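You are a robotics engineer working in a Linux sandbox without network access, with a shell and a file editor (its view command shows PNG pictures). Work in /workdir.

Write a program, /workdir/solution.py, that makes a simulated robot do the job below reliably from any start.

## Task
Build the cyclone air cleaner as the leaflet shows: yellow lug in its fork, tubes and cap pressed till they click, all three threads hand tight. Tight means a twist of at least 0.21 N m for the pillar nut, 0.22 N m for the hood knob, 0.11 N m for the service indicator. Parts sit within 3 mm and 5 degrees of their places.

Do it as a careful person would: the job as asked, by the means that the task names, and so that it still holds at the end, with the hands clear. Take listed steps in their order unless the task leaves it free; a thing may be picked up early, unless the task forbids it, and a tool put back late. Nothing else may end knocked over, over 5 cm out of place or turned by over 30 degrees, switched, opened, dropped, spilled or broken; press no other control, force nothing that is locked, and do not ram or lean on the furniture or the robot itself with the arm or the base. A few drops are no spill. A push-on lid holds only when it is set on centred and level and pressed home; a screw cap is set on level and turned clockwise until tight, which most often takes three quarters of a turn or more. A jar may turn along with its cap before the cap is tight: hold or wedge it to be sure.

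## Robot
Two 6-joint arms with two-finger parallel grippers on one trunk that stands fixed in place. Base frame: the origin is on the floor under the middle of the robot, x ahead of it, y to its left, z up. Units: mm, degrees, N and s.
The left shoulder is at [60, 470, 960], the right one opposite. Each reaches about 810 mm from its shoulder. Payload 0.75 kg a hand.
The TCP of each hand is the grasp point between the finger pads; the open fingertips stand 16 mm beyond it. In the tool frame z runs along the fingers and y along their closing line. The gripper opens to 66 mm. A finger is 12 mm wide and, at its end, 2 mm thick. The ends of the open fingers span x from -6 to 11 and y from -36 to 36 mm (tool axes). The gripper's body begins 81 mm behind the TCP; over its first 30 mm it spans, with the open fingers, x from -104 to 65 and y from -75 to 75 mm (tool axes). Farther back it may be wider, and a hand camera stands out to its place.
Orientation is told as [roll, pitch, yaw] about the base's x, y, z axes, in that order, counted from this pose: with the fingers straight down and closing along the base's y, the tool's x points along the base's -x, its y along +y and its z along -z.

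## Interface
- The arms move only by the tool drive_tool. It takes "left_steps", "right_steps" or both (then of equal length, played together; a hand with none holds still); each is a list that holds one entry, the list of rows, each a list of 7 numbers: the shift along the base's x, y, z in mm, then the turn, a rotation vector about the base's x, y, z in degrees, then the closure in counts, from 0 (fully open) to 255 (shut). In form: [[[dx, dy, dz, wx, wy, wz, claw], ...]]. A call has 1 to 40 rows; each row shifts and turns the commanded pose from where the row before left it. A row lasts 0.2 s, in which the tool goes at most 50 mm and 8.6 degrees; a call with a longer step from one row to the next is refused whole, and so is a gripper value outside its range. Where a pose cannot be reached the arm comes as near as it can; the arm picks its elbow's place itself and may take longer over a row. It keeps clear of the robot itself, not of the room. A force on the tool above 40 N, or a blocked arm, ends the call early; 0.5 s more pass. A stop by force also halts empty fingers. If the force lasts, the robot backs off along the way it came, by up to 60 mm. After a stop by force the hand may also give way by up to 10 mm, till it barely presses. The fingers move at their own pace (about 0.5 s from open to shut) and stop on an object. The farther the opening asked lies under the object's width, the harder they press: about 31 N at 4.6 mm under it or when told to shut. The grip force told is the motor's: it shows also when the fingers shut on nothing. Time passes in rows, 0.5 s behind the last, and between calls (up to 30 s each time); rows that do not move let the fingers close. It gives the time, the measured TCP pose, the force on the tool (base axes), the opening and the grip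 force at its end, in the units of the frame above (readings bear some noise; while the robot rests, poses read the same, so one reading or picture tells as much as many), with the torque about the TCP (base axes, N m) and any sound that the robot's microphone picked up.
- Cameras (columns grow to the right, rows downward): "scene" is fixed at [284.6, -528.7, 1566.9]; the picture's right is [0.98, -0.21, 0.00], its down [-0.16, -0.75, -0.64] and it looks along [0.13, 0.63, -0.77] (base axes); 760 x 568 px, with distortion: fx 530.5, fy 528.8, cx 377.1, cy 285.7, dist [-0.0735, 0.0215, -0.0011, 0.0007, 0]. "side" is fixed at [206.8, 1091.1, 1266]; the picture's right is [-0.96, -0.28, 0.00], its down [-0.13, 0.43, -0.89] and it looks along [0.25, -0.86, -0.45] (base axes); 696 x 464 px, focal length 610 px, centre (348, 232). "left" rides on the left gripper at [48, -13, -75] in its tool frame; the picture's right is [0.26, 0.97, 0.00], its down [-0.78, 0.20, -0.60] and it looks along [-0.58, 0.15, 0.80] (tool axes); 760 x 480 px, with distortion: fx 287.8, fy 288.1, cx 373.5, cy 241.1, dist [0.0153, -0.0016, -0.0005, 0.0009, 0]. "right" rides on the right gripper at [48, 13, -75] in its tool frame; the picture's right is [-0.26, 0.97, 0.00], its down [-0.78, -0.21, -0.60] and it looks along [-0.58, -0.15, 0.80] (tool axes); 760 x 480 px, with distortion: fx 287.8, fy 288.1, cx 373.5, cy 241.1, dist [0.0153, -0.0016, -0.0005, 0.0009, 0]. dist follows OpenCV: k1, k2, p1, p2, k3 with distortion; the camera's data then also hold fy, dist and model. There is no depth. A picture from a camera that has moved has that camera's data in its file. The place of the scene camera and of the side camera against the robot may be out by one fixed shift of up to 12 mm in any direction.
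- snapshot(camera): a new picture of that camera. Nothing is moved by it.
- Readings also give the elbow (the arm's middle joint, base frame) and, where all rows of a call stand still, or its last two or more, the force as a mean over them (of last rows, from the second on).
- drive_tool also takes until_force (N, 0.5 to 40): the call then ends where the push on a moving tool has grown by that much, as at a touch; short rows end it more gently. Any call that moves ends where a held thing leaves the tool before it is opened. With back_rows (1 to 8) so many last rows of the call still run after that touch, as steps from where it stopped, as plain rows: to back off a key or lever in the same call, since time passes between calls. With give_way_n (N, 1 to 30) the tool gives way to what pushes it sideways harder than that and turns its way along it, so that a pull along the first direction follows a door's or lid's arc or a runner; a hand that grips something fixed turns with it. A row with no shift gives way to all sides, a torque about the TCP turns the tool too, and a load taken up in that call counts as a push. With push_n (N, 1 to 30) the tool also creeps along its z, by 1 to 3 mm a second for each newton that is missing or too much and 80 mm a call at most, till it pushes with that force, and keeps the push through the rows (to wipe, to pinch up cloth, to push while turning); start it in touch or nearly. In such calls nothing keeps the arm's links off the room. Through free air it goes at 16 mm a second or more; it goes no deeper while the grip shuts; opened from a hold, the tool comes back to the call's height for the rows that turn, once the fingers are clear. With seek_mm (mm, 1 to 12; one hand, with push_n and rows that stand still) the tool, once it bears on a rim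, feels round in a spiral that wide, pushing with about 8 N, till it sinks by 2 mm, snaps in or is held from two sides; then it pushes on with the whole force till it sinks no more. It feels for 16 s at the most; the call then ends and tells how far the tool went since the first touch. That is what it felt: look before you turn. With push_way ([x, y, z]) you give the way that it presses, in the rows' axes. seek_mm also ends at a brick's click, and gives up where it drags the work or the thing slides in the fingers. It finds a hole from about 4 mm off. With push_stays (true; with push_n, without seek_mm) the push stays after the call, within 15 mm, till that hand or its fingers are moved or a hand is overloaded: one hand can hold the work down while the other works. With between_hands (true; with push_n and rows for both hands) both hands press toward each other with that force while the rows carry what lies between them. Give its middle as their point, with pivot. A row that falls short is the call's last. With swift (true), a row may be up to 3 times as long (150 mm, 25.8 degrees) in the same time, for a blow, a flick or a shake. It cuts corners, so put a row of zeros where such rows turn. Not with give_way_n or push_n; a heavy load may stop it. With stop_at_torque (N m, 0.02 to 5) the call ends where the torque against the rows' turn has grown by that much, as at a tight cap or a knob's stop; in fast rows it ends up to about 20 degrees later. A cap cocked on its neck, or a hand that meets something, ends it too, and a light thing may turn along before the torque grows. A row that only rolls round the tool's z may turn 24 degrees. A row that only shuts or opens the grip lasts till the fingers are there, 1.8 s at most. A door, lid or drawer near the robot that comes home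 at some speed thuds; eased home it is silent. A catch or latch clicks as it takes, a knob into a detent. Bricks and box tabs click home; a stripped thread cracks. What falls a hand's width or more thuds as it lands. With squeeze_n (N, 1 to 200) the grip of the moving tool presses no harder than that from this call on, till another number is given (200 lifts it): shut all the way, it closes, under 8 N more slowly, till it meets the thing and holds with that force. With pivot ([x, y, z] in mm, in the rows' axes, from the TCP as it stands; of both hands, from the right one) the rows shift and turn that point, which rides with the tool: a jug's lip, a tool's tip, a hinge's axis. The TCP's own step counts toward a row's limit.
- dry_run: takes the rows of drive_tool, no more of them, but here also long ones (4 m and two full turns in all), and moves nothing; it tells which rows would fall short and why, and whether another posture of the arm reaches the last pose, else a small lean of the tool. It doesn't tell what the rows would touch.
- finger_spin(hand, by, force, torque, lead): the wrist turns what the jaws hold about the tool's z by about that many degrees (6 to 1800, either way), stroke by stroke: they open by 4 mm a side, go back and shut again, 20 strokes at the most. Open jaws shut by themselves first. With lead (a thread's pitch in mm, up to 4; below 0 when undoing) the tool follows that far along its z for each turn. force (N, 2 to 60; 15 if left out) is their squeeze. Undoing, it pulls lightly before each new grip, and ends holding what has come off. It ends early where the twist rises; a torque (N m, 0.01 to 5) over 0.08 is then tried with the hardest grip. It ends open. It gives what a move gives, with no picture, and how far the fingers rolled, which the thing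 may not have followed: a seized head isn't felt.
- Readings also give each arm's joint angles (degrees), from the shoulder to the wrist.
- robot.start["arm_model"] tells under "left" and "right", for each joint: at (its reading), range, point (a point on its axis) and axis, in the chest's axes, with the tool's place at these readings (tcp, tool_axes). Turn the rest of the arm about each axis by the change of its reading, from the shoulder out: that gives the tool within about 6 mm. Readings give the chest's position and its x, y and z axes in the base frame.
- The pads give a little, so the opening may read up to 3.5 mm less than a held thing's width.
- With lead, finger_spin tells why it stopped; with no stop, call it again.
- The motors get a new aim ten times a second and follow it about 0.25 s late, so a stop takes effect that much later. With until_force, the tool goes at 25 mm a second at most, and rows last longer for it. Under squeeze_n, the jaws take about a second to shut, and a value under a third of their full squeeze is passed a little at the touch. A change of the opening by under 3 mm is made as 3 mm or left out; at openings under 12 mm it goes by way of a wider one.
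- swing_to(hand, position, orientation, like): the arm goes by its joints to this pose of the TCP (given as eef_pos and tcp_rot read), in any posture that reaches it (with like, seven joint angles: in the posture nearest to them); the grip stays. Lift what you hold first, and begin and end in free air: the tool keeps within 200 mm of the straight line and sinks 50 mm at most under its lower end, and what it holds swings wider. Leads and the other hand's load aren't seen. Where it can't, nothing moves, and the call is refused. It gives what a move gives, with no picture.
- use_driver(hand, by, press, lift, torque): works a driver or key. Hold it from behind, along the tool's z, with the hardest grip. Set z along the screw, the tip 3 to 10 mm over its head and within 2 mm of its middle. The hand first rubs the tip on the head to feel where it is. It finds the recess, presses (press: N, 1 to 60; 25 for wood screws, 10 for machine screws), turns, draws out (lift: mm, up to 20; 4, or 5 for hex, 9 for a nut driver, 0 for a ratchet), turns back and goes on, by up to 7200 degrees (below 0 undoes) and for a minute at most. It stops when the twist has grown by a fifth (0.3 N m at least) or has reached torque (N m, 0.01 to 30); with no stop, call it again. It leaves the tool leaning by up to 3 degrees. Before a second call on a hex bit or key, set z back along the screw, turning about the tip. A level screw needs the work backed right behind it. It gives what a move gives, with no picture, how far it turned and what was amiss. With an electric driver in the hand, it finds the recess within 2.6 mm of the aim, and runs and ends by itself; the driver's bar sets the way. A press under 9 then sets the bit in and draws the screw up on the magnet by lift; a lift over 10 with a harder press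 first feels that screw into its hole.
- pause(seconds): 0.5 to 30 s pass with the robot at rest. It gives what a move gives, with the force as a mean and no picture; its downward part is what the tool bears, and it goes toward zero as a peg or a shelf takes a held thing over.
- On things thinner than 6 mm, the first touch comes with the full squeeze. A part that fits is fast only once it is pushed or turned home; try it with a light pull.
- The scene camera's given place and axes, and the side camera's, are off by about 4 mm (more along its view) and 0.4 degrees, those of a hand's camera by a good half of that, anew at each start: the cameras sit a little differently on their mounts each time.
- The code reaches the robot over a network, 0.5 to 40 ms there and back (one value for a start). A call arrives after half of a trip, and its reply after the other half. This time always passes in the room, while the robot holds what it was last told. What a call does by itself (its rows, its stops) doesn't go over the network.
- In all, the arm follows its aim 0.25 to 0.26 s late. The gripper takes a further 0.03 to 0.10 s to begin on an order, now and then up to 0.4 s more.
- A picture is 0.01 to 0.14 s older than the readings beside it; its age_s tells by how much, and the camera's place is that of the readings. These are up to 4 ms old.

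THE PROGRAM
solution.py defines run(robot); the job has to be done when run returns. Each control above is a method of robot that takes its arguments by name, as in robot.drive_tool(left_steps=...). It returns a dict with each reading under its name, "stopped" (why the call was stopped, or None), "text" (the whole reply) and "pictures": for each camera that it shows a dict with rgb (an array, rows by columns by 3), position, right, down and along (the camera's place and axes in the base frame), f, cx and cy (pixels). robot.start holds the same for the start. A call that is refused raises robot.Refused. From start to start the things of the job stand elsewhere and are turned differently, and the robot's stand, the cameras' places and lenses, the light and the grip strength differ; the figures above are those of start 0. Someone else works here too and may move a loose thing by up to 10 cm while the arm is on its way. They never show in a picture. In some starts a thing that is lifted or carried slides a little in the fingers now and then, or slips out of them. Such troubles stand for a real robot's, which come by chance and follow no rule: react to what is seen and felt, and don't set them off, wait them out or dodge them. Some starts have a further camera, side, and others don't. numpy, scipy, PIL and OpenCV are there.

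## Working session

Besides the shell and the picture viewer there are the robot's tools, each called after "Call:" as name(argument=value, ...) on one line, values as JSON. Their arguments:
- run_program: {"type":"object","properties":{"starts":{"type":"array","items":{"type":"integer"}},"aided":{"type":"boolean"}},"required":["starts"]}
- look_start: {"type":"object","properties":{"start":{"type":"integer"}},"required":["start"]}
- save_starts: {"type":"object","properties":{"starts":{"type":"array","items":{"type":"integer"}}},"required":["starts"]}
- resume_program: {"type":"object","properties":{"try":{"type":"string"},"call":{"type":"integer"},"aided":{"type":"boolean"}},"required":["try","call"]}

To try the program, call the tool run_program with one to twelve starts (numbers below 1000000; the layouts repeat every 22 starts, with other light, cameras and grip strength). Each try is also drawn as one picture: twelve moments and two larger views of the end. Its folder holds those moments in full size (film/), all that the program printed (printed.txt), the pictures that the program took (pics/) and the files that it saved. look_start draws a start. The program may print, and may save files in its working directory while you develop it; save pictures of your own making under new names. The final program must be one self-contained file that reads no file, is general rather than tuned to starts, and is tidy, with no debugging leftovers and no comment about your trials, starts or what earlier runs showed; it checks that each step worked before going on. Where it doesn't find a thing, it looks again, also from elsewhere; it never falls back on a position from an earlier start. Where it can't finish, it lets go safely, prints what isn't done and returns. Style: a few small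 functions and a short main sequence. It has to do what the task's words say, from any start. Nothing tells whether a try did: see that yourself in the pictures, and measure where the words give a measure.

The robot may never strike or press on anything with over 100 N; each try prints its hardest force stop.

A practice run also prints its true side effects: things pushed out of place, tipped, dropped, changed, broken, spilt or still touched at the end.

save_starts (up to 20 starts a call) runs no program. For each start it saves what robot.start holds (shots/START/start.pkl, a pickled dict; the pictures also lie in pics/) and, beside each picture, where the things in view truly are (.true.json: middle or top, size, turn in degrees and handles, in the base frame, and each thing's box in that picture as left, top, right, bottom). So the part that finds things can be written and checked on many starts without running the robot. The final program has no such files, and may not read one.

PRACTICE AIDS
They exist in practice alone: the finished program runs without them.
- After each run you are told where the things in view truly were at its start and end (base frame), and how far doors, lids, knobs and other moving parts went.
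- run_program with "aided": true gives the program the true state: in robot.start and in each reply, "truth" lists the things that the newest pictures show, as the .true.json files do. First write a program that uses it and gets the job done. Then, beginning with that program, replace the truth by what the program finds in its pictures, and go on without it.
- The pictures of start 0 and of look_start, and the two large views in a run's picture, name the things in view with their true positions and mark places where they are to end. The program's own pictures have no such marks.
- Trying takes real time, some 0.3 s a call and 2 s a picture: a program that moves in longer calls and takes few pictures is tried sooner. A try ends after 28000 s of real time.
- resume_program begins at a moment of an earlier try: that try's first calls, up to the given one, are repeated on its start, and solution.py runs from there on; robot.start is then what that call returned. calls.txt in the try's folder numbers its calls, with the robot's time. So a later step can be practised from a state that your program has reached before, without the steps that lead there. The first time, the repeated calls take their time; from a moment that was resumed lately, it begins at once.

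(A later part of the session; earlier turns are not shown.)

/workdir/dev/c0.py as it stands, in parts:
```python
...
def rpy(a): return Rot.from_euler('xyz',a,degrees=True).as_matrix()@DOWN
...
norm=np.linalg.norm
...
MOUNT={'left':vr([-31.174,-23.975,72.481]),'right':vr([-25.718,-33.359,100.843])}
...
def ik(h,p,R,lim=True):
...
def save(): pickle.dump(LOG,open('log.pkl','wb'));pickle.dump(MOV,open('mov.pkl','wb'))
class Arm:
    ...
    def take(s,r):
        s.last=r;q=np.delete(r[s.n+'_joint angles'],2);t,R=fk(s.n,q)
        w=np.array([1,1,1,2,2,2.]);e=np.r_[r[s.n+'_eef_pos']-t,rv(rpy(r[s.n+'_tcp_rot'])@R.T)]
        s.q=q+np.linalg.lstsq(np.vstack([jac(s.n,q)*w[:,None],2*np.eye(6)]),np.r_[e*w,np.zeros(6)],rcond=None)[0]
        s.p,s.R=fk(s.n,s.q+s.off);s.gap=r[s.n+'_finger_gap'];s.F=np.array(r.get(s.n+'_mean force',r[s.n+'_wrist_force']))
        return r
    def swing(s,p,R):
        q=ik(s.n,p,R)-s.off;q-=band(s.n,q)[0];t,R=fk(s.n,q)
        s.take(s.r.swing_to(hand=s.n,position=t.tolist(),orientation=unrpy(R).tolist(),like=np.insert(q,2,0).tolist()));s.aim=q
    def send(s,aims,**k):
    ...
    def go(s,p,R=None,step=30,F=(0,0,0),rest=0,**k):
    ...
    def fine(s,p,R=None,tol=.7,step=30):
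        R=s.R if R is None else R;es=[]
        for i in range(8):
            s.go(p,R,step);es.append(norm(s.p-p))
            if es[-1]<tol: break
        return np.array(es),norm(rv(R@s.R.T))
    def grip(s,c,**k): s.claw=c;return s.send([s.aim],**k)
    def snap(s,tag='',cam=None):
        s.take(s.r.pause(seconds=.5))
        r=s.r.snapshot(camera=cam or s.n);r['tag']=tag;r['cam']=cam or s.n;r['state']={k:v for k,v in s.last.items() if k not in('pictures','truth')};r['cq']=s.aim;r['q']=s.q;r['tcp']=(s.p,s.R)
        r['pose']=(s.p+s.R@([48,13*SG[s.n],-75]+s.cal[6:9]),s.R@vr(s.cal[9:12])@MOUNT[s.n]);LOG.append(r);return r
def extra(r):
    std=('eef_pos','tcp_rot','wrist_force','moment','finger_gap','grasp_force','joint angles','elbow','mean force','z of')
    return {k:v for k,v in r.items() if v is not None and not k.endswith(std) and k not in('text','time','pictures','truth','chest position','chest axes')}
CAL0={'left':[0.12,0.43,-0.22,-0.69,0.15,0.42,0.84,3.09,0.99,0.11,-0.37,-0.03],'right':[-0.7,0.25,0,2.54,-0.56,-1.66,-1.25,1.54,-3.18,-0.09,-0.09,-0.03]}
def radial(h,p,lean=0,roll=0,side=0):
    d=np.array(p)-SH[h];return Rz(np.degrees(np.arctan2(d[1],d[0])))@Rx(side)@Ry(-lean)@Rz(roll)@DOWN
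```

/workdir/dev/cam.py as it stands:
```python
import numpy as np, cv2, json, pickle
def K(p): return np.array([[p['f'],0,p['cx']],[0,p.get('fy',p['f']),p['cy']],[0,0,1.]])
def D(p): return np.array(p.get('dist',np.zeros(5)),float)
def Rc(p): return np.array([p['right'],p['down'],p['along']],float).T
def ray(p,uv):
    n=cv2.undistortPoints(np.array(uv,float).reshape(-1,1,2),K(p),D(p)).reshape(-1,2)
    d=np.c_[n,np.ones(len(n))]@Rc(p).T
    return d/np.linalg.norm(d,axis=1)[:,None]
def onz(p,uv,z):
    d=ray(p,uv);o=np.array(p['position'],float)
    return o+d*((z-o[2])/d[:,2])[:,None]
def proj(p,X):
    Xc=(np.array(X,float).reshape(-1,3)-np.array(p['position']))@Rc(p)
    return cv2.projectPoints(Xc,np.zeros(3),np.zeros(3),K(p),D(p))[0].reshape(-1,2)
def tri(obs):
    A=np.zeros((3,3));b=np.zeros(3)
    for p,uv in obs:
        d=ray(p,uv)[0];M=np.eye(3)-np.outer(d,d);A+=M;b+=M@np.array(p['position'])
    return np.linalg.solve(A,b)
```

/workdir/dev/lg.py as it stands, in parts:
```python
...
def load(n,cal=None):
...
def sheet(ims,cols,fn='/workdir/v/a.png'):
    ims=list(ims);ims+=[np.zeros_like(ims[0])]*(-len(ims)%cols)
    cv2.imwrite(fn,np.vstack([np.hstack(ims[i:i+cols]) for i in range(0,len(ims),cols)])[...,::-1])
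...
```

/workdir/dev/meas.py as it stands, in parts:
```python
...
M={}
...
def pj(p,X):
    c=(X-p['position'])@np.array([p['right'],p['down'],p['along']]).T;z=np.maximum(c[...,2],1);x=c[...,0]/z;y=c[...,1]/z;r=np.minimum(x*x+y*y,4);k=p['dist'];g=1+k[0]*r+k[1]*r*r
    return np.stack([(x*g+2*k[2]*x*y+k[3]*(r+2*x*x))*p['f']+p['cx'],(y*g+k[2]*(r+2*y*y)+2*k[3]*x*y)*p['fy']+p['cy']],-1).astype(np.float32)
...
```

```bash
cd /workdir/dev; cat > x5.py <<'E'
def st(A,t=''): print(t,'t',A.last['time'],'p',A.p,'tilt',(A.R[:2,2]*57.3),'lag',A.q-A.aim,'F',A.F,'M',A.last[A.n+'_moment'],'gap',A.gap,A.last[A.n+'_grasp_force'])
def tr(A,*names):
    r=A.r.snapshot(camera='side' if A.n=='left' else 'scene')
    for t in r['truth']:
        if any(n in t['name'] for n in names): print('   TRUE',t['name'],t['centre'],t['yaw'],t['tilt'],t['foot_top_z'])
E
cat > x6.py <<'E'
def run(robot):
    L=Arm(robot,'left',CAL0['left']);R=Arm(robot,'right',CAL0['right'])
    R.swing([330,-330,1000],rpy([0,0,20]))
    for A,c in((L,[370,480]),(R,[570,-310])):
        Rm=radial(A.n,[*c,0]);A.swing([*c,850],Rm);A.grip(235);A.fine([*c,765],Rm);st(A)
        for z in list(range(762,744,-3))+[738,730,722,714,706]:
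            q=ik(A.n,[*c,z],Rm)-A.off
            if z==762: A.go([*c,z],Rm);b=A.aim-q
            else: A.send([q+b]*3)
            st(A,z)
        A.snap('press')
        A.send([ik(A.n,[*c,z],Rm)-A.off+b for z in(730,755,780,800)]);st(A)
        r=A.take(robot.drive_tool(**{A.n+'_steps':[[[0,0,-5,0,0,0,235]]*14]},until_force=5));print(extra(r));st(A,'until')
        r=A.take(robot.drive_tool(**{A.n+'_steps':[[[0,0,0,0,0,0,235]]*10]},push_n=15));print(extra(r));st(A,'push')
        r=A.take(robot.pause(seconds=1));st(A,'after')
        r=A.take(robot.drive_tool(**{A.n+'_steps':[[[0,0,10,0,0,0,235]]*4]}));st(A,'up40')
        A.swing([*c,900],Rm)
    c=np.array([599,265.4,0]);u=np.array([-.94,.35,0]);g=c+68*u
    Rm=radial('left',g,0,90);L.grip(150);L.swing(g+[0,0,900],Rm);L.fine(g+[0,0,850],Rm,1.5);L.fine(g+[0,0,812],Rm,1.5);L.grip(255);st(L,'grasp')
    for z in(2,4,7,10,15,20): L.go(g+[0,0,812+z],Rm,rest=2);st(L,z)
    tr(L,'canister')
    L.go(g+[0,0,812],Rm);st(L);tr(L,'canister')
    for k in range(1,7): L.go(g+[0,10*k,812],Rm,rest=2);st(L,k)
    tr(L,'canister')
    L.grip(150);L.go(L.p+[0,0,60],Rm);tr(L,'canister')
    save()
E
cat c0.py x5.py x6.py > ../solution.py
```

```text
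(no output)
```

Call:
run_program(starts=[0], aided=true)

```text
start 0: the program crashed; ended at 76 s after 66 calls; force stops 5, the hardest at 58 N; side effects: cy can is still touched; picture: runs/007_start0/film.png
truly, at the start (base frame, mm): cleaner canister middle [602.0, 262.0, 794.0], turned 57.0 degrees; safety element middle [514.0, 507.0, 769.0], turned -169.0 degrees; main element middle [487.0, 630.0, 782.0], turned 91.0 degrees; sealing washer middle [394.0, -118.0, 765.0], turned -81.0 degrees; cyclone head middle [647.0, 532.0, 786.0], turned -97.0 degrees; rain hood middle [607.0, -1.0, 758.0], turned -87.0 degrees; pillar nut middle [621.0, -179.0, 751.0], turned -130.0 degrees; hood knob middle [505.0, -251.0, 751.0], turned 6.0 degrees; service indicator middle [330.0, -194.0, 754.0], turned 91.0 degrees; transit cap middle [397.0, -257.0, 747.0], turned 86.0 degrees; swirl tube middle [346.0, 214.0, 752.0], turned -68.0 degrees; swirl tube middle [409.0, 343.0, 752.0], turned -57.0 degrees; swirl tube middle [366.0, 115.0, 752.0], turned 45.0 degrees; swirl tube middle [346.0, 328.0, 752.0], turned -101.0 degrees; swirl tube middle [422.0, 236.0, 753.0], turned 178.0 degrees; swirl tube middle [394.0, 286.0, 753.0], turned 44.0 degrees
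truly, at the end (base frame, mm): cleaner canister middle [595.0, 263.0, 797.0], turned 56.0 degrees; safety element middle [514.0, 507.0, 769.0], turned -169.0 degrees; main element middle [487.0, 630.0, 782.0], turned 91.0 degrees; sealing washer middle [394.0, -118.0, 765.0], turned -81.0 degrees; cyclone head middle [647.0, 532.0, 786.0], turned -97.0 degrees; rain hood middle [607.0, -1.0, 758.0], turned -87.0 degrees; pillar nut middle [621.0, -179.0, 751.0], turned -130.0 degrees; hood knob middle [505.0, -251.0, 751.0], turned 6.0 degrees; service indicator middle [330.0, -194.0, 754.0], turned 91.0 degrees; transit cap middle [397.0, -257.0, 747.0], turned 86.0 degrees; swirl tube middle [346.0, 214.0, 752.0], turned -68.0 degrees; swirl tube middle [409.0, 343.0, 752.0], turned -57.0 degrees; swirl tube middle [366.0, 115.0, 752.0], turned 45.0 degrees; swirl tube middle [346.0, 328.0, 752.0], turned -101.0 degrees; swirl tube middle [422.0, 236.0, 753.0], turned 178.0 degrees; swirl tube middle [394.0, 286.0, 753.0], turned 44.0 degrees
 N'}
   ! left {'stops so far': '5, the hardest at 58 N'}
   ! left {'stops so far': '5, the hardest at 58 N'}
grasp t 68.8 p [534.88 289.13 811.5 ] tilt [ 0.23 -0.09] lag [ 0.12  0.19  0.19  0.03 -0.17  0.33] F [0.14 0.31 3.3 ] M [-0.01, 0.12, 0.11] gap 3.7 30.8
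   ! left {'stops so far': '5, the hardest at 58 N'}
2 t 69.9 p [533.62 291.96 812.36] tilt [-0.53  0.19] lag [-0.12  2.17  1.17  0.04 -0.21  0.34] F [ -1.28   0.8  -11.29] M [0.15, -0.05, 0.06] gap 3.7 30.6
   ! left {'stops so far': '5, the hardest at 58 N'}
4 t 71.1 p [533.95 291.48 814.02] tilt [-0.56  0.25] lag [-0.39  2.37  1.08 -0.    0.18  0.28] F [ -2.1   0.8 -12.1] M [0.12, 0.06, 0.08] gap 3.7 31.2
   ! left {'stops so far': '5, the hardest at 58 N'}
7 t 72.2 p [534.1  291.34 814.34] tilt [-0.51  0.34] lag [-0.45  2.78  1.12 -0.16  0.23  0.42] F [ -1.21   0.94 -12.48] M [0.05, 0.14, 0.03] gap 3.7 30.6
   ! left {'stops so far': '5, the hardest at 58 N'}
10 t 73.3 p [533.89 291.35 814.81] tilt [-0.59  0.31] lag [-0.54  3.31  1.25 -0.4  -0.54  0.29] F [  3.26  -0.2  -14.36] M [0.2, 0.04, 0.03] gap 3.7 30.8
   ! left {'stops so far': '5, the hardest at 58 N'}
15 t 74.5 p [530.55 291.18 815.92] tilt [-1.53  0.59] lag [-0.51  4.02  1.4  -0.41 -0.16  0.21] F [  3.57  -0.46 -14.4 ] M [0.17, -0.09, 0.03] gap 3.7 30.9
   ! left {'stops so far': '5, the hardest at 58 N'}
20 t 75.6 p [530.01 290.76 817.53] tilt [-1.84  0.45] lag [-0.56  4.7   1.53 -0.16 -0.14  0.15] F [  4.99  -0.82 -16.26] M [0.2, 0.06, 0.02] gap 3.7 30.7
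   TRUE cleaner canister [595.0, 263.0, 797.0] 56.0 2 [740.0, 854.0]
Traceback (most recent call last):
  File "solution.py", line 115, in run
    L.go(g+[0,0,812],Rm);st(L);tr(L,'canister')
    ~~~~^^^^^^^^^^^^^^^^
  File "solution.py", line 69, in go
    r=s.send(aims+aims[-1:]*rest,**k)
  File "solution.py", line 57, in send
    for i in range(0,len(rows),40): r=s.take(s.r.drive_tool(**{s.n+'_steps':[rows[i:i+40]]},**k))
                                             ~~~~~~~~~~~~~~^^^^^^^^^^^^^^^^^^^^^^^^^^^^^^^^^^^^^
Refused: row 1 steps farther than a row can; nothing moved
```

```bash
cd /workdir; head -42 runs/007*/printed.txt | cut -c1-260 | tr -s ' '
```

```text
 t 10.7 p [369.18 480.08 764.88] tilt [-0. -0.03] lag [-0.22 1.27 0.09 -0.34 -0.61 -0.35] F [ 3.3 0.6 -1.7] M [0.03, -0.06, -0.01] gap 5.6 0.0
762 t 11.4 p [370.05 479.79 763.13] tilt [-0.09 -0.07] lag [-0.22 0.09 0.55 -0.21 0.53 -0.22] F [-2. 0. 0.9] M [0.01, 0.12, -0.06] gap 5.6 0.0
759 t 12.6 p [370.45 479.74 760.08] tilt [-0.06 -0.09] lag [-0.23 0.13 0.48 -0.16 0.53 -0.25] F [-1.95 -0.21 1.01] M [0.02, 0.1, -0.01] gap 5.6 0.0
756 t 13.7 p [370.71 479.06 757.47] tilt [-0.03 -0.11] lag [-0.12 0.07 0.46 -0.12 0.59 -0.21] F [-1.97 0.17 1.31] M [0.0, 0.09, -0.03] gap 5.6 0.0
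753 t 14.8 p [371.19 479.39 754.54] tilt [ 0.11 -0.09] lag [-0.16 0.06 0.45 -0.14 0.47 -0.23] F [-2.17 0.21 2.93] M [0.03, 0.13, -0.02] gap 5.6 0.1
750 t 15.9 p [371.43 479.47 754.27] tilt [ 0.12 -0.09] lag [-0.18 -0.44 0.43 -0.15 0.96 -0.23] F [-7.13 0.55 17.81] M [0.05, 0.25, -0.03] gap 5.6 0.3
747 t 17.1 p [371.59 479.56 754.12] tilt [ 0.13 -0.09] lag [-0.19 -0.96 0.43 -0.15 1.48 -0.23] F [-11.76 1.51 29.16] M [0.06, 0.49, 0.01] gap 5.6 0.6
 ! left {'stopped': 'stopped in row 2 (left hand): the force on the tool passed its limit at 49 N (the readings are from after the stop); the commanded pose is now the measured one', 'stops so far': '1, the hardest at 49 N', 'stopped in row 2 (left hand)': '
738 t 17.9 p [371.3 479.4 754.37] tilt [ 0.05 -0.11] lag [-0.18 -2.72 0.54 -0.11 3.21 -0.19] F [-1.6 -0.6 8.1] M [0.05, 0.06, -0.02] gap 5.6 0.5
 ! left {'stops so far': '1, the hardest at 49 N'}
730 t 19.1 p [371.59 479.64 754.11] tilt [ 0.22 -0.1 ] lag [-0.22 -4.24 0.75 -0.11 4.35 -0.22] F [-10.35 -0.09 29.18] M [0.1, 0.56, -0.06] gap 5.3 0.1
 ! left {'stopped': 'stopped in row 2 (left hand): the force on the tool passed its limit at 58 N (the readings are from after the stop); the commanded pose is now the measured one', 'stops so far': '2, the hardest at 58 N', 'stopped in row 2 (left hand)': '
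722 t 20.0 p [371.24 479.46 754.49] tilt [ 0.21 -0.15] lag [-0.22 -5.9 1.02 -0.01 5.75 -0.31] F [-1.2 -0.8 5.5] M [-0.01, 0.0, -0.02] gap 5.3 0.1
 ! left {'stops so far': '2, the hardest at 58 N'}
714 t 21.1 p [371.63 479.68 754.1 ] tilt [ 0.29 -0.14] lag [-0.25 -7.38 1.23 -0.02 6.94 -0.33] F [-11.72 -0.37 30. ] M [0.12, 0.49, 0.02] gap 5.6 0.0
 ! left {'stopped': 'stopped in row 2 (left hand): the force on the tool passed its limit at 58 N (the readings are from after the stop); the commanded pose is now the measured one', 'stops so far': '3, the hardest at 58 N', 'stopped in row 2 (left hand)': '
706 t 22.0 p [371.19 479.46 754.5 ] tilt [ 0.23 -0.15] lag [-0.22 -9.05 1.57 -0.01 8.34 -0.31] F [-1.4 -1.6 3.9] M [0.01, 0.01, -0.03] gap 5.3 0.1
 ! left {'stops so far': '3, the hardest at 58 N'}
 t 24.3 p [366.65 479.55 842.31] tilt [-0.78 -0.13] lag [-0.23 -6.47 -1.05 -0.19 9.39 -0.11] F [-0.5 -0.3 -2.5] M [-0.02, -0.09, 0.06] gap 5.6 0.1
{'stops so far': '3, the hardest at 58 N'}
until t 27.7 p [373.84 479.35 781.66] tilt [ 0.93 -0.09] lag [-0.16 3.5 0.89 -0.12 -4.23 -0.12] F [1.2 0.7 1.3] M [0.01, 0.13, -0.02] gap 5.6 0.0
{'stops so far': '3, the hardest at 58 N'}
push t 30.2 p [374.28 479.51 754.25] tilt [ 1.03 -0.16] lag [-0.23 8.49 1.02 0.07 -9.45 -0.31] F [-2.69 0.2 12.18] M [0.05, 0.02, -0.02] gap 5.6 0.1
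after t 31.7 p [374.29 479.42 754.33] tilt [ 1.03 -0.16] lag [-0.22 8.47 1.02 0.08 -9.44 -0.3 ] F [-0.1 -0.27 7.15] M [0.04, -0.02, -0.03] gap 5.6 0.1
up40 t 33.0 p [367.97 478.84 786.71] tilt [-0.49 -0.29] lag [-0.2 2.5 1.01 0.14 -1.93 -0.48] F [ 1.1 -0.3 -2.1] M [-0.01, -0.08, 0.01] gap 5.6 0.1
 ! right {'stops so far': '3, the hardest at 58 N'}
 ! right {'stops so far': '3, the hardest at 58 N'}
 ! right {'stops so far': '3, the hardest at 58 N'}
 t 39.1 p [ 570.07 -310.01 764.49] tilt [-0.14 -0.08] lag [ 0.11 0.43 0.69 -0.2 -0.04 0.12] F [-4.8 -0.9 1.2] M [0.01, -0.11, 0.02] gap 5.9 0.1
 ! right {'stops so far': '3, the hardest at 58 N'}
762 t 39.8 p [ 570.32 -309.79 760.83] tilt [ 0.04 -0.03] lag [ 0.14 0.54 -0.03 -0.24 0.15 0.19] F [-1.6 -0.6 0.6] M [-0.01, -0.06, -0.02] gap 5.9 0.1
 ! right {'stops so far': '3, the hardest at 58 N'}
759 t 40.9 p [ 569.63 -310.06 759.11] tilt [-0.17 -0.05] lag [ 0.12 0.4 -0.02 -0.2 0.48 0.17] F [-0.49 -0.22 0.9 ] M [-0.06, 0.07, 0.02] gap 5.9 0.0
 ! right {'stops so far': '3, the hardest at 58 N'}
756 t 42.0 p [ 568.93 -310.18 754.69] tilt [-0.35 -0.1 ] lag [ 0.13 0.55 -0.01 -0.19 0.52 0.18] F [-0.8 -0.17 1.15] M [-0.04, 0.08, 0.0] gap 5.9 0.0
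 ! right {'stops so far': '3, the hardest at 58 N'}
753 t 43.2 p [ 569.92 -310.1 753.24] tilt [-0.09 0.01] lag [ 0.09 0.37 0. -0.16 0.4 0.16] F [0.55 0.18 2.43] M [-0.05, 0.13, 0.01] gap 5.9 0.5
 ! right {'stops so far': '3, the hardest at 58 N'}
750 t 44.3 p [ 570.02 -310.11 753.13] tilt [-0.05 0.02] lag [ 0.09 0.04 0.04 -0.16 0.65 0.16] F [-2.97 -1.08 7.79] M [-0.09, 0.11, 0.0] gap 5.9 0.4
 ! right {'stops so far': '3, the hardest at 58 N'}
747 t 45.4 p [ 570.1 -310.12 753.13] tilt [-0.04 0.02] lag [ 0.09 -0.28 0.05 -0.17 0.95 0.16] F [-6.2 -1.81 12.68] M [-0.11, 0.24, -0.02] gap 5.9 0.2
 ! right {'stops so far': '3, the hardest at 58 N'}
```

```bash
cd /workdir; sed -n 43,66p runs/007*/printed.txt | grep -v "{'stops so far'" | cut -c1-200 | tr -s ' '
cd dev; python3 -c "
from cam import *
s=pickle.load(open('../shots/4/start.pkl','rb'))['pictures']
print('platform',onz(s['scene'],[(209,119),(24,140),(290,560)],833))
s=pickle.load(open('../shots/3/start.pkl','rb'))['pictures']
print('platform',onz(s['scene'],[(404,499),(577,133),(740,175)],833))
"; cat > col.py <<'E'
import pickle,json,numpy as np,cv2
from lg import sheet
ims=[]
for i in range(1,25):
    s=pickle.load(open(f'../shots/{i}/start.pkl','rb'))['pictures']
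    ims.append(cv2.resize(s['left' if i%2 else 'right']['rgb'],(380,240),interpolation=cv2.INTER_AREA)[:200])
sheet(ims[:20],4)
E
python3 col.py
```

```text
738 t 46.5 p [ 570.42 -310.21 752.81] tilt [0.03 0.04] lag [ 0.07 -1.27 0.16 -0.17 1.75 0.15] F [-16.12 -5.2 26.19] M [-0.2, 0.48, -0.07] gap 5.9 0.0
 ! right {'stopped': 'stopped in row 3 (right hand): the force on the tool passed its limit at 41 N (the readings are from after the stop); the commanded pose is now the measured one', 'stops so far
730 t 47.5 p [ 569.92 -310.09 753.21] tilt [-0.16 -0.02] lag [ 0.09 -2.19 0.22 -0.16 2.82 0.16] F [-21.34 -6.37 32.65] M [0.04, -0.06, -0.01] gap 5.9 0.1
722 t 48.6 p [ 570.15 -310.12 753.1 ] tilt [-0.07 -0.07] lag [ 0.11 -3.15 0.44 -0.25 3.47 0.19] F [-7.73 -2.38 8.69] M [-0.09, 0.21, -0.03] gap 5.9 0.0
714 t 49.8 p [ 570.43 -310.12 752.92] tilt [-0.05 -0.06] lag [ 0.1 -4.07 0.62 -0.25 4.2 0.19] F [-15.28 -4.88 21.07] M [-0.13, 0.4, -0.01] gap 5.9 0.0
 ! right {'stopped': 'stopped in row 3 (right hand): the force on the tool passed its limit at 40 N (the readings are from after the stop); the commanded pose is now the measured one', 'stops so far
706 t 51.1 p [ 570.01 -310.1 753.13] tilt [-0.17 -0.11] lag [ 0.12 -5.08 0.9 -0.27 5.06 0.25] F [-22.22 -6.93 30.21] M [0.02, 0.0, 0.04] gap 5.9 0.1
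 t 53.5 p [ 568.02 -310.42 833.07] tilt [-1.33 -0.48] lag [ 0.15 -1.8 -2.55 -0.26 6.44 -0.02] F [-0.5 -0.3 -2.3] M [-0.02, -0.08, -0.02] gap 5.9 0.0
until t 56.8 p [ 573.35 -308.91 784.38] tilt [0.57 0.1 ] lag [ 0.14 2.15 -0.16 -0.28 -1.89 0.1 ] F [0.8 0.4 1.6] M [-0.04, 0.13, -0.01] gap 5.9 0.1
push t 59.4 p [ 573.54 -309.2 753.1 ] tilt [0.63 0.09] lag [ 0.12 5.38 0.08 -0.32 -5.4 0.17] F [-5.16 -1.28 9.78] M [-0.04, 0.27, 0.0] gap 5.9 0.1
after t 60.9 p [ 573.54 -309.2 753.1 ] tilt [0.63 0.09] lag [ 0.12 5.38 0.08 -0.32 -5.4 0.17] F [-13.14 -3.5 19.38] M [-0.07, 0.26, 0.02] gap 5.9 0.0
up40 t 62.2 p [ 567.36 -311.01 765.36] tilt [-1.15 -0.48] lag [ 0.14 4.09 0.05 -0.33 -2.21 0.27] F [ 2.2 1.4 -2.1] M [0.04, -0.07, 0.02] gap 5.9 0.1
grasp t 68.8 p [534.88 289.13 811.5 ] tilt [ 0.23 -0.09] lag [ 0.12 0.19 0.19 0.03 -0.17 0.33] F [0.14 0.31 3.3 ] M [-0.01, 0.12, 0.11] gap 3.7 30.8
2 t 69.9 p [533.62 291.96 812.36] tilt [-0.53 0.19] lag [-0.12 2.17 1.17 0.04 -0.21 0.34] F [ -1.28 0.8 -11.29] M [0.15, -0.05, 0.06] gap 3.7 30.6
platform [[ 187.09054342  603.11891968  833.        ]
 [-233.55453075  705.63522977  833.        ]
 [  96.52488133 -347.55963506  833.        ]]
platform [[ 194.52210416  582.4407077   833.        ]
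 [ 210.96433237 -589.61129801  833.        ]
 [-240.38880114 -613.77292503  833.        ]]
```

View /workdir/v/a.png

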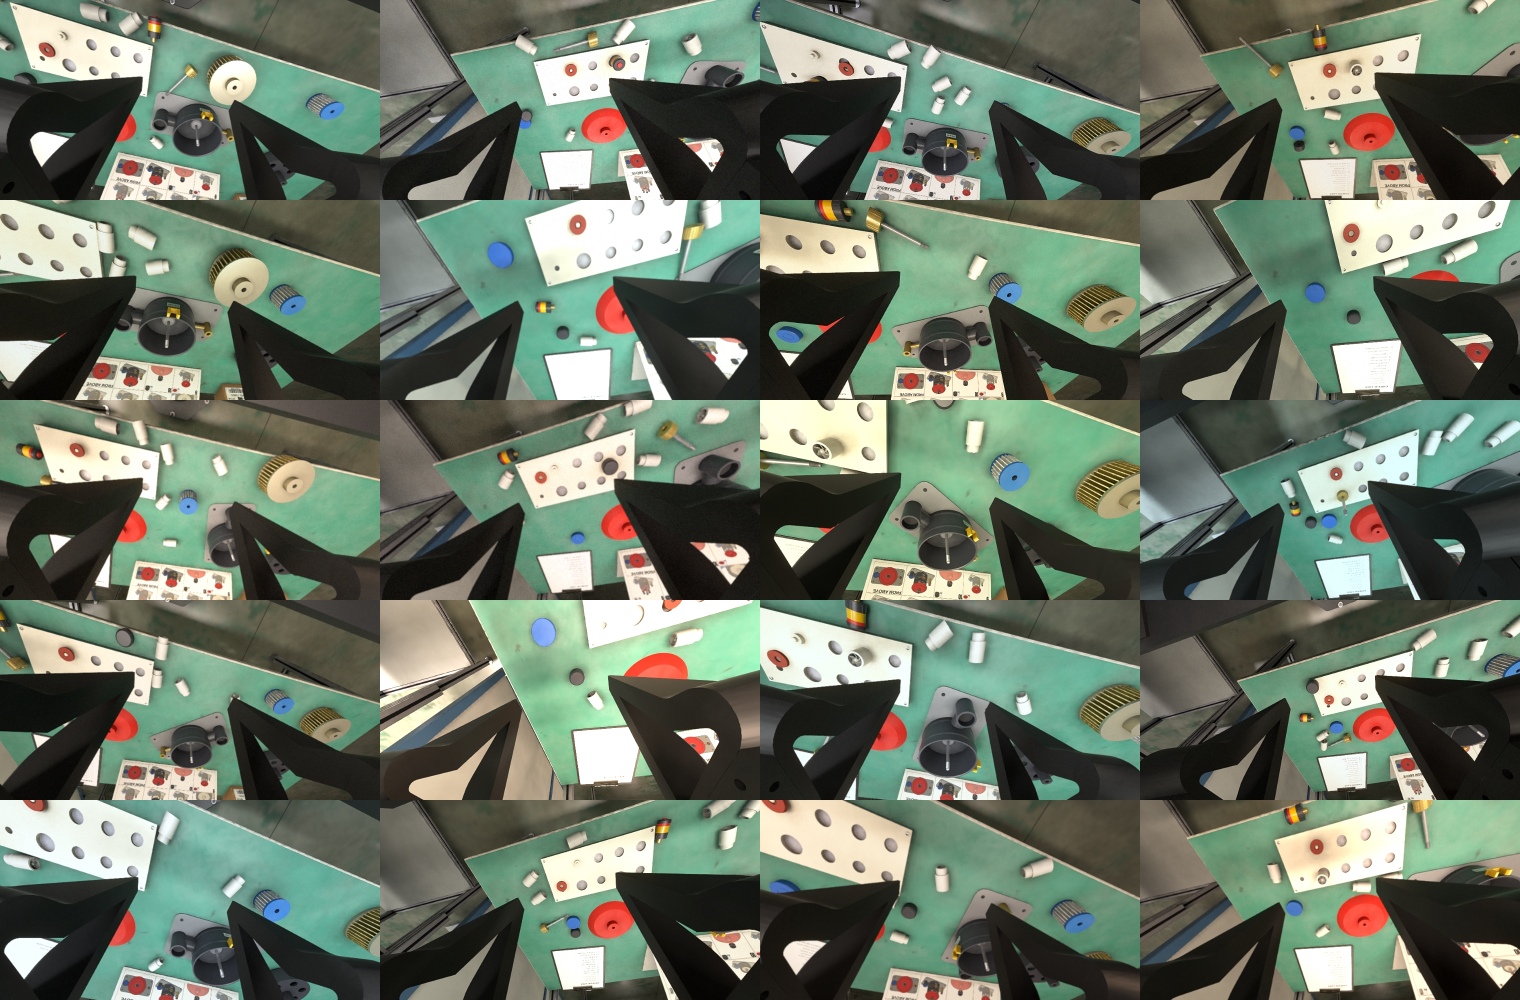

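```bash
cd /workdir/dev; mkdir -p src; cat > src/10_geometry.py <<'E'
"""Builds the cyclone air cleaner: survey the bench, then fetch, fit and check each part in the leaflet's order.

Lengths are in mm, angles in degrees, and poses are 4x4 matrices in the base frame.
"""
import itertools
from dataclasses import dataclass, field

import cv2
import numpy as np
from numpy.linalg import inv, norm
from scipy.optimize import least_squares
from scipy.spatial.transform import Rotation

UP = np.array([0.0, 0.0, 1.0])


class Trouble(Exception):
    """A step did not go as it should."""


# ---------------------------------------------------------------- poses

def shift(x, y=None, z=None):
    """Translation by a vector or by three numbers; like the turns below, it takes arrays too."""
    v = np.asarray(x, float) if y is None else np.stack(np.broadcast_arrays(x, y, z), -1)
    pose = np.tile(np.eye(4), v.shape[:-1] + (1, 1))
    pose[..., :3, 3] = v
    return pose


def turn(axis, angle):
    a = np.radians(angle)
    i, j = {"x": (1, 2), "y": (2, 0), "z": (0, 1)}[axis]
    pose = np.tile(np.eye(4), np.shape(a) + (1, 1))
    pose[..., i, i] = pose[..., j, j] = np.cos(a)
    pose[..., j, i], pose[..., i, j] = np.sin(a), -np.sin(a)
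    return pose


def twist(v):
    """The pose of three shifts and a rotation vector."""
    pose = shift(v[:3])
    pose[:3, :3] = cv2.Rodrigues(np.radians(np.array(v[3:], float)))[0]
    return pose


def between(a, b):
    """Shift and rotation vector, in base axes, that lead from pose a to pose b."""
    return np.r_[b[:3, 3] - a[:3, 3], Rotation.from_matrix(b[:3, :3] @ a[:3, :3].T).as_rotvec(degrees=True)]


def moved(pose, step):
    """The pose after such a shift and turn."""
    return shift(pose[:3, 3]) @ twist(step) @ shift(-pose[:3, 3]) @ pose


def apply(pose, points):
    return np.asarray(points) @ np.swapaxes(pose[..., :3, :3], -1, -2) + pose[..., None, :3, 3]


def unit(v):
    return v / (norm(v, axis=-1, keepdims=True) + 1e-9)


def bearing(v):
    return np.degrees(np.arctan2(v[..., 1], v[..., 0]))


def tilt(pose):
    return np.degrees(np.arccos(np.clip(pose[..., 2, 2], -1, 1)))


def wrap(angle):
    return (angle + 180) % 360 - 180


def grid(*axes):
    """All combinations of the given values, one to a row."""
    return np.stack(np.meshgrid(*axes, indexing="ij"), -1).reshape(-1, len(axes)).astype(float)


# ---------------------------------------------------------------- kinematics (side is -1 for left, 1 for right)

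DOWN = turn("y", 180)
UPPER_ARM, FOREARM, HAND = (59.55, 0, 300), 300, 199.8
REACH = 597
JOINT_LOW, JOINT_HIGH = np.array([[-100, -40, 15, -150, -98, -168], [100, 67, 165, 150, 121, 168]])


def shoulder(side):
    return np.array([60.0, -470.0 * side, 960.0])


def links(side, q):
    """Frames of the upper arm, the forearm, the wrist and the tool."""
    q = np.moveaxis(np.asarray(q, float), -1, 0)
    upper = shift(shoulder(side)) @ turn("z", side * q[0]) @ turn("y", q[1])
    fore = upper @ shift(UPPER_ARM) @ turn("y", q[2])
    wrist = fore @ shift(0, 0, FOREARM) @ turn("z", side * q[3]) @ turn("y", q[4])
    return upper, fore, wrist, wrist @ shift(0, 0, HAND) @ turn("z", side * q[5])


def forward(side, q):
    return links(side, q)[3]


def inverse(side, pose, bend=1, reach=REACH):
    """Joint angles for tool poses, with the wrist bent down (1) or up (-1), and whether the arm can take them."""
    wrist = pose[..., :3, 3] - HAND * pose[..., :3, 2] - shoulder(side)
    far, upper = norm(wrist, axis=-1), norm(UPPER_ARM)
    d = np.clip(far, 100, upper + FOREARM - 0.5)
    kink = np.arctan2(UPPER_ARM[0], UPPER_ARM[2])
    lift = np.arccos((upper ** 2 + d ** 2 - FOREARM ** 2) / (2 * upper * d))
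    q2 = np.degrees(np.arctan2(norm(wrist[..., :2], axis=-1), wrist[..., 2]) - lift - kink)
    q3 = np.degrees(np.arccos((d ** 2 - upper ** 2 - FOREARM ** 2) / (2 * upper * FOREARM)) + kink)
    m = turn("y", -q2 - q3) @ turn("z", -bearing(wrist)) @ pose
    q = np.stack([side * bearing(wrist), q2, q3, side * bearing(bend * m[..., :2, 2]), bend * tilt(m),
                  side * bearing(bend * m[..., 2, :2] * [-1, 1])], -1)
    return q, (far < reach) & ((q > JOINT_LOW) & (q < JOINT_HIGH)).all(-1) & (abs(q[..., 4]) > 14)


def jacobian(side, q):
    """Shift and turn of the tool for one degree of each joint."""
    upper, fore, wrist, tool = (frame[:3] for frame in links(side, q))
    axes = np.array([side * UP, upper[:, 1], fore[:, 1], side * fore[:, 2], wrist[:, 1], side * tool[:, 2]])
    levers = tool[:, 3] - np.array([frame[:, 3] for frame in (upper, upper, fore, wrist, wrist, wrist)])
    return np.vstack([np.radians(np.cross(axes, levers)).T, axes.T])


def outward(side, point, lean=0, roll=0, sway=0):
    """Tool pose at a point, the fingers leaning away from the shoulder and swaying sideways."""
    facing = turn("z", bearing(np.asarray(point) - shoulder(side)))
    return shift(point) @ facing @ turn("x", sway) @ turn("y", -lean) @ turn("z", roll) @ DOWN


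E
cat > selv.py <<'E'
exec(open('src/10_geometry.py').read())
from meas import M,P,pj,MOUNT
rng=np.random.default_rng(0)
cells=grid(np.arange(250,730,20),np.arange(-460,780,20),[750])
cand=[]
for h,side,lo,hi in(('left',-1,[230,20,930],[570,720,1130]),('right',1,[230,-460,930],[570,40,1130])):
    p0=[p for p in P if p['cam']==h][0];n=0
    while n<1500:
        v=np.r_[np.round(rng.uniform(lo,hi),-1),np.round(rng.uniform([-25,-140,-25],[30,140,25])/5)*5]
        T=outward(side,v[:3],*v[3:]);q,ok=inverse(side,T,reach=590)
        if not ok or q[4]>116: continue
        p=dict(p0);p['position']=apply(T,[[48,13*side,-75]])[0];p['right'],p['down'],p['along']=(T[:3,:3]@MOUNT[h]).T
        uv=pj(p,cells);vis=cv2.remap(M[h],uv[None],None,0)[0]*((cells-p['position'])@p['along']>50)
        d=cells-p['position'];r=norm(d,axis=1)
        cand.append((side,v,vis*np.minimum(1,330/r)*(-d[:,2]/r)**2,q));n+=1
W=np.array([c[2] for c in cand]);S=np.array([c[0] for c in cand]);sel=[]
imp=np.where(cells[:,1]>400,.6,1)
def util(t): return ((1-np.exp(-t/1.3))*imp).sum(-1)
Qs=np.array([c[3] for c in cand])
def best(side,others):
    t=W[others].sum(0);u=util(t+W)
    same=[o for o in others if S[o]==side]
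    if same: u=u+np.minimum(norm((Qs[:,None]-Qs[same])/[30,20,30,15,20,60],axis=2).min(1),3)*12
    return int(np.argmax(np.where(S==side,u,0)))
for k in range(20): sel.append(best(-1 if k%2 else 1,sel))
for it in range(4):
    for k in range(20): sel[k]=best(S[sel[k]],sel[:k]+sel[k+1:])
t=W[sel].sum(0);print(np.percentile(t,[0,1,5,25,50]),np.percentile((W[sel]>0).sum(0),[0,1,5,25,50]))
for side in(-1,1):
    for k in sorted([k for k in sel if S[k]==side],key=lambda k:cand[k][3][5]): print(side,tuple(cand[k][1].astype(int).tolist()),cand[k][3].round())
E
python3 selv.py
```

```text
[0.77 1.28 2.08 3.13 3.88] [ 3.  3.  6.  9. 10.]
-1 (320, 680, 950, 15, -135, -15) [ -49.   -8.  124.   21.   54. -154.]
-1 (430, 180, 1090, 15, -135, 25) [  49.   13.   71.  -27.   84. -127.]
-1 (300, 540, 1070, 0, -95, 15) [ -5. -20. 110. -15.  93. -84.]
-1 (470, 470, 1050, -20, -70, 5) [  2.  25.  59.  -4. 116. -68.]
-1 (230, 600, 1130, -10, -10, -25) [-56. -18.  99.  22. 115. -24.]
-1 (270, 210, 1070, -10, 25, 10) [ 56.   2.  87.  -9. 102.  30.]
-1 (470, 410, 1020, 30, 90, -25) [ -5.  -5. 111.  37.  52.  66.]
-1 (560, 280, 1040, 10, 100, -20) [13. 31. 51. 21. 90. 95.]
-1 (250, 310, 1070, 25, 125, -5) [ 35. -37. 124.   7.  69. 119.]
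-1 (530, 590, 1110, 30, 140, 15) [ -8.   6.  80. -18.  66. 146.]
1 (460, -410, 1110, -10, 135, 20) [  -0.   19.   58.   20.  116. -139.]
1 (520, -120, 980, 25, 140, -10) [  41.   29.   68.  -12.   59. -134.]
1 (360, -400, 1000, 15, 110, -10) [ 21. -17. 122. -13.  62. -99.]
1 (460, -370, 960, 20, 50, 20) [  3.   3. 111.  28.  53. -72.]
1 (450, -330, 1110, -5, 40, -20) [ 29.  17.  60. -20. 110. -36.]
1 (240, -360, 1130, 0, -10, 5) [ 27. -26. 102.   5. 105.   7.]
1 (440, -160, 1070, 10, -65, 25) [29. 21. 63. 26. 90. 58.]
1 (270, -210, 1080, 30, -55, -10) [ 58. -23. 115. -14.  60.  64.]
1 (450, -370, 1020, 25, -135, 25) [  1.  -4. 109.  34.  58. 113.]
1 (430, -10, 940, 30, -135, -5) [ 53.  30.  75.  -7.  45. 139.]
```

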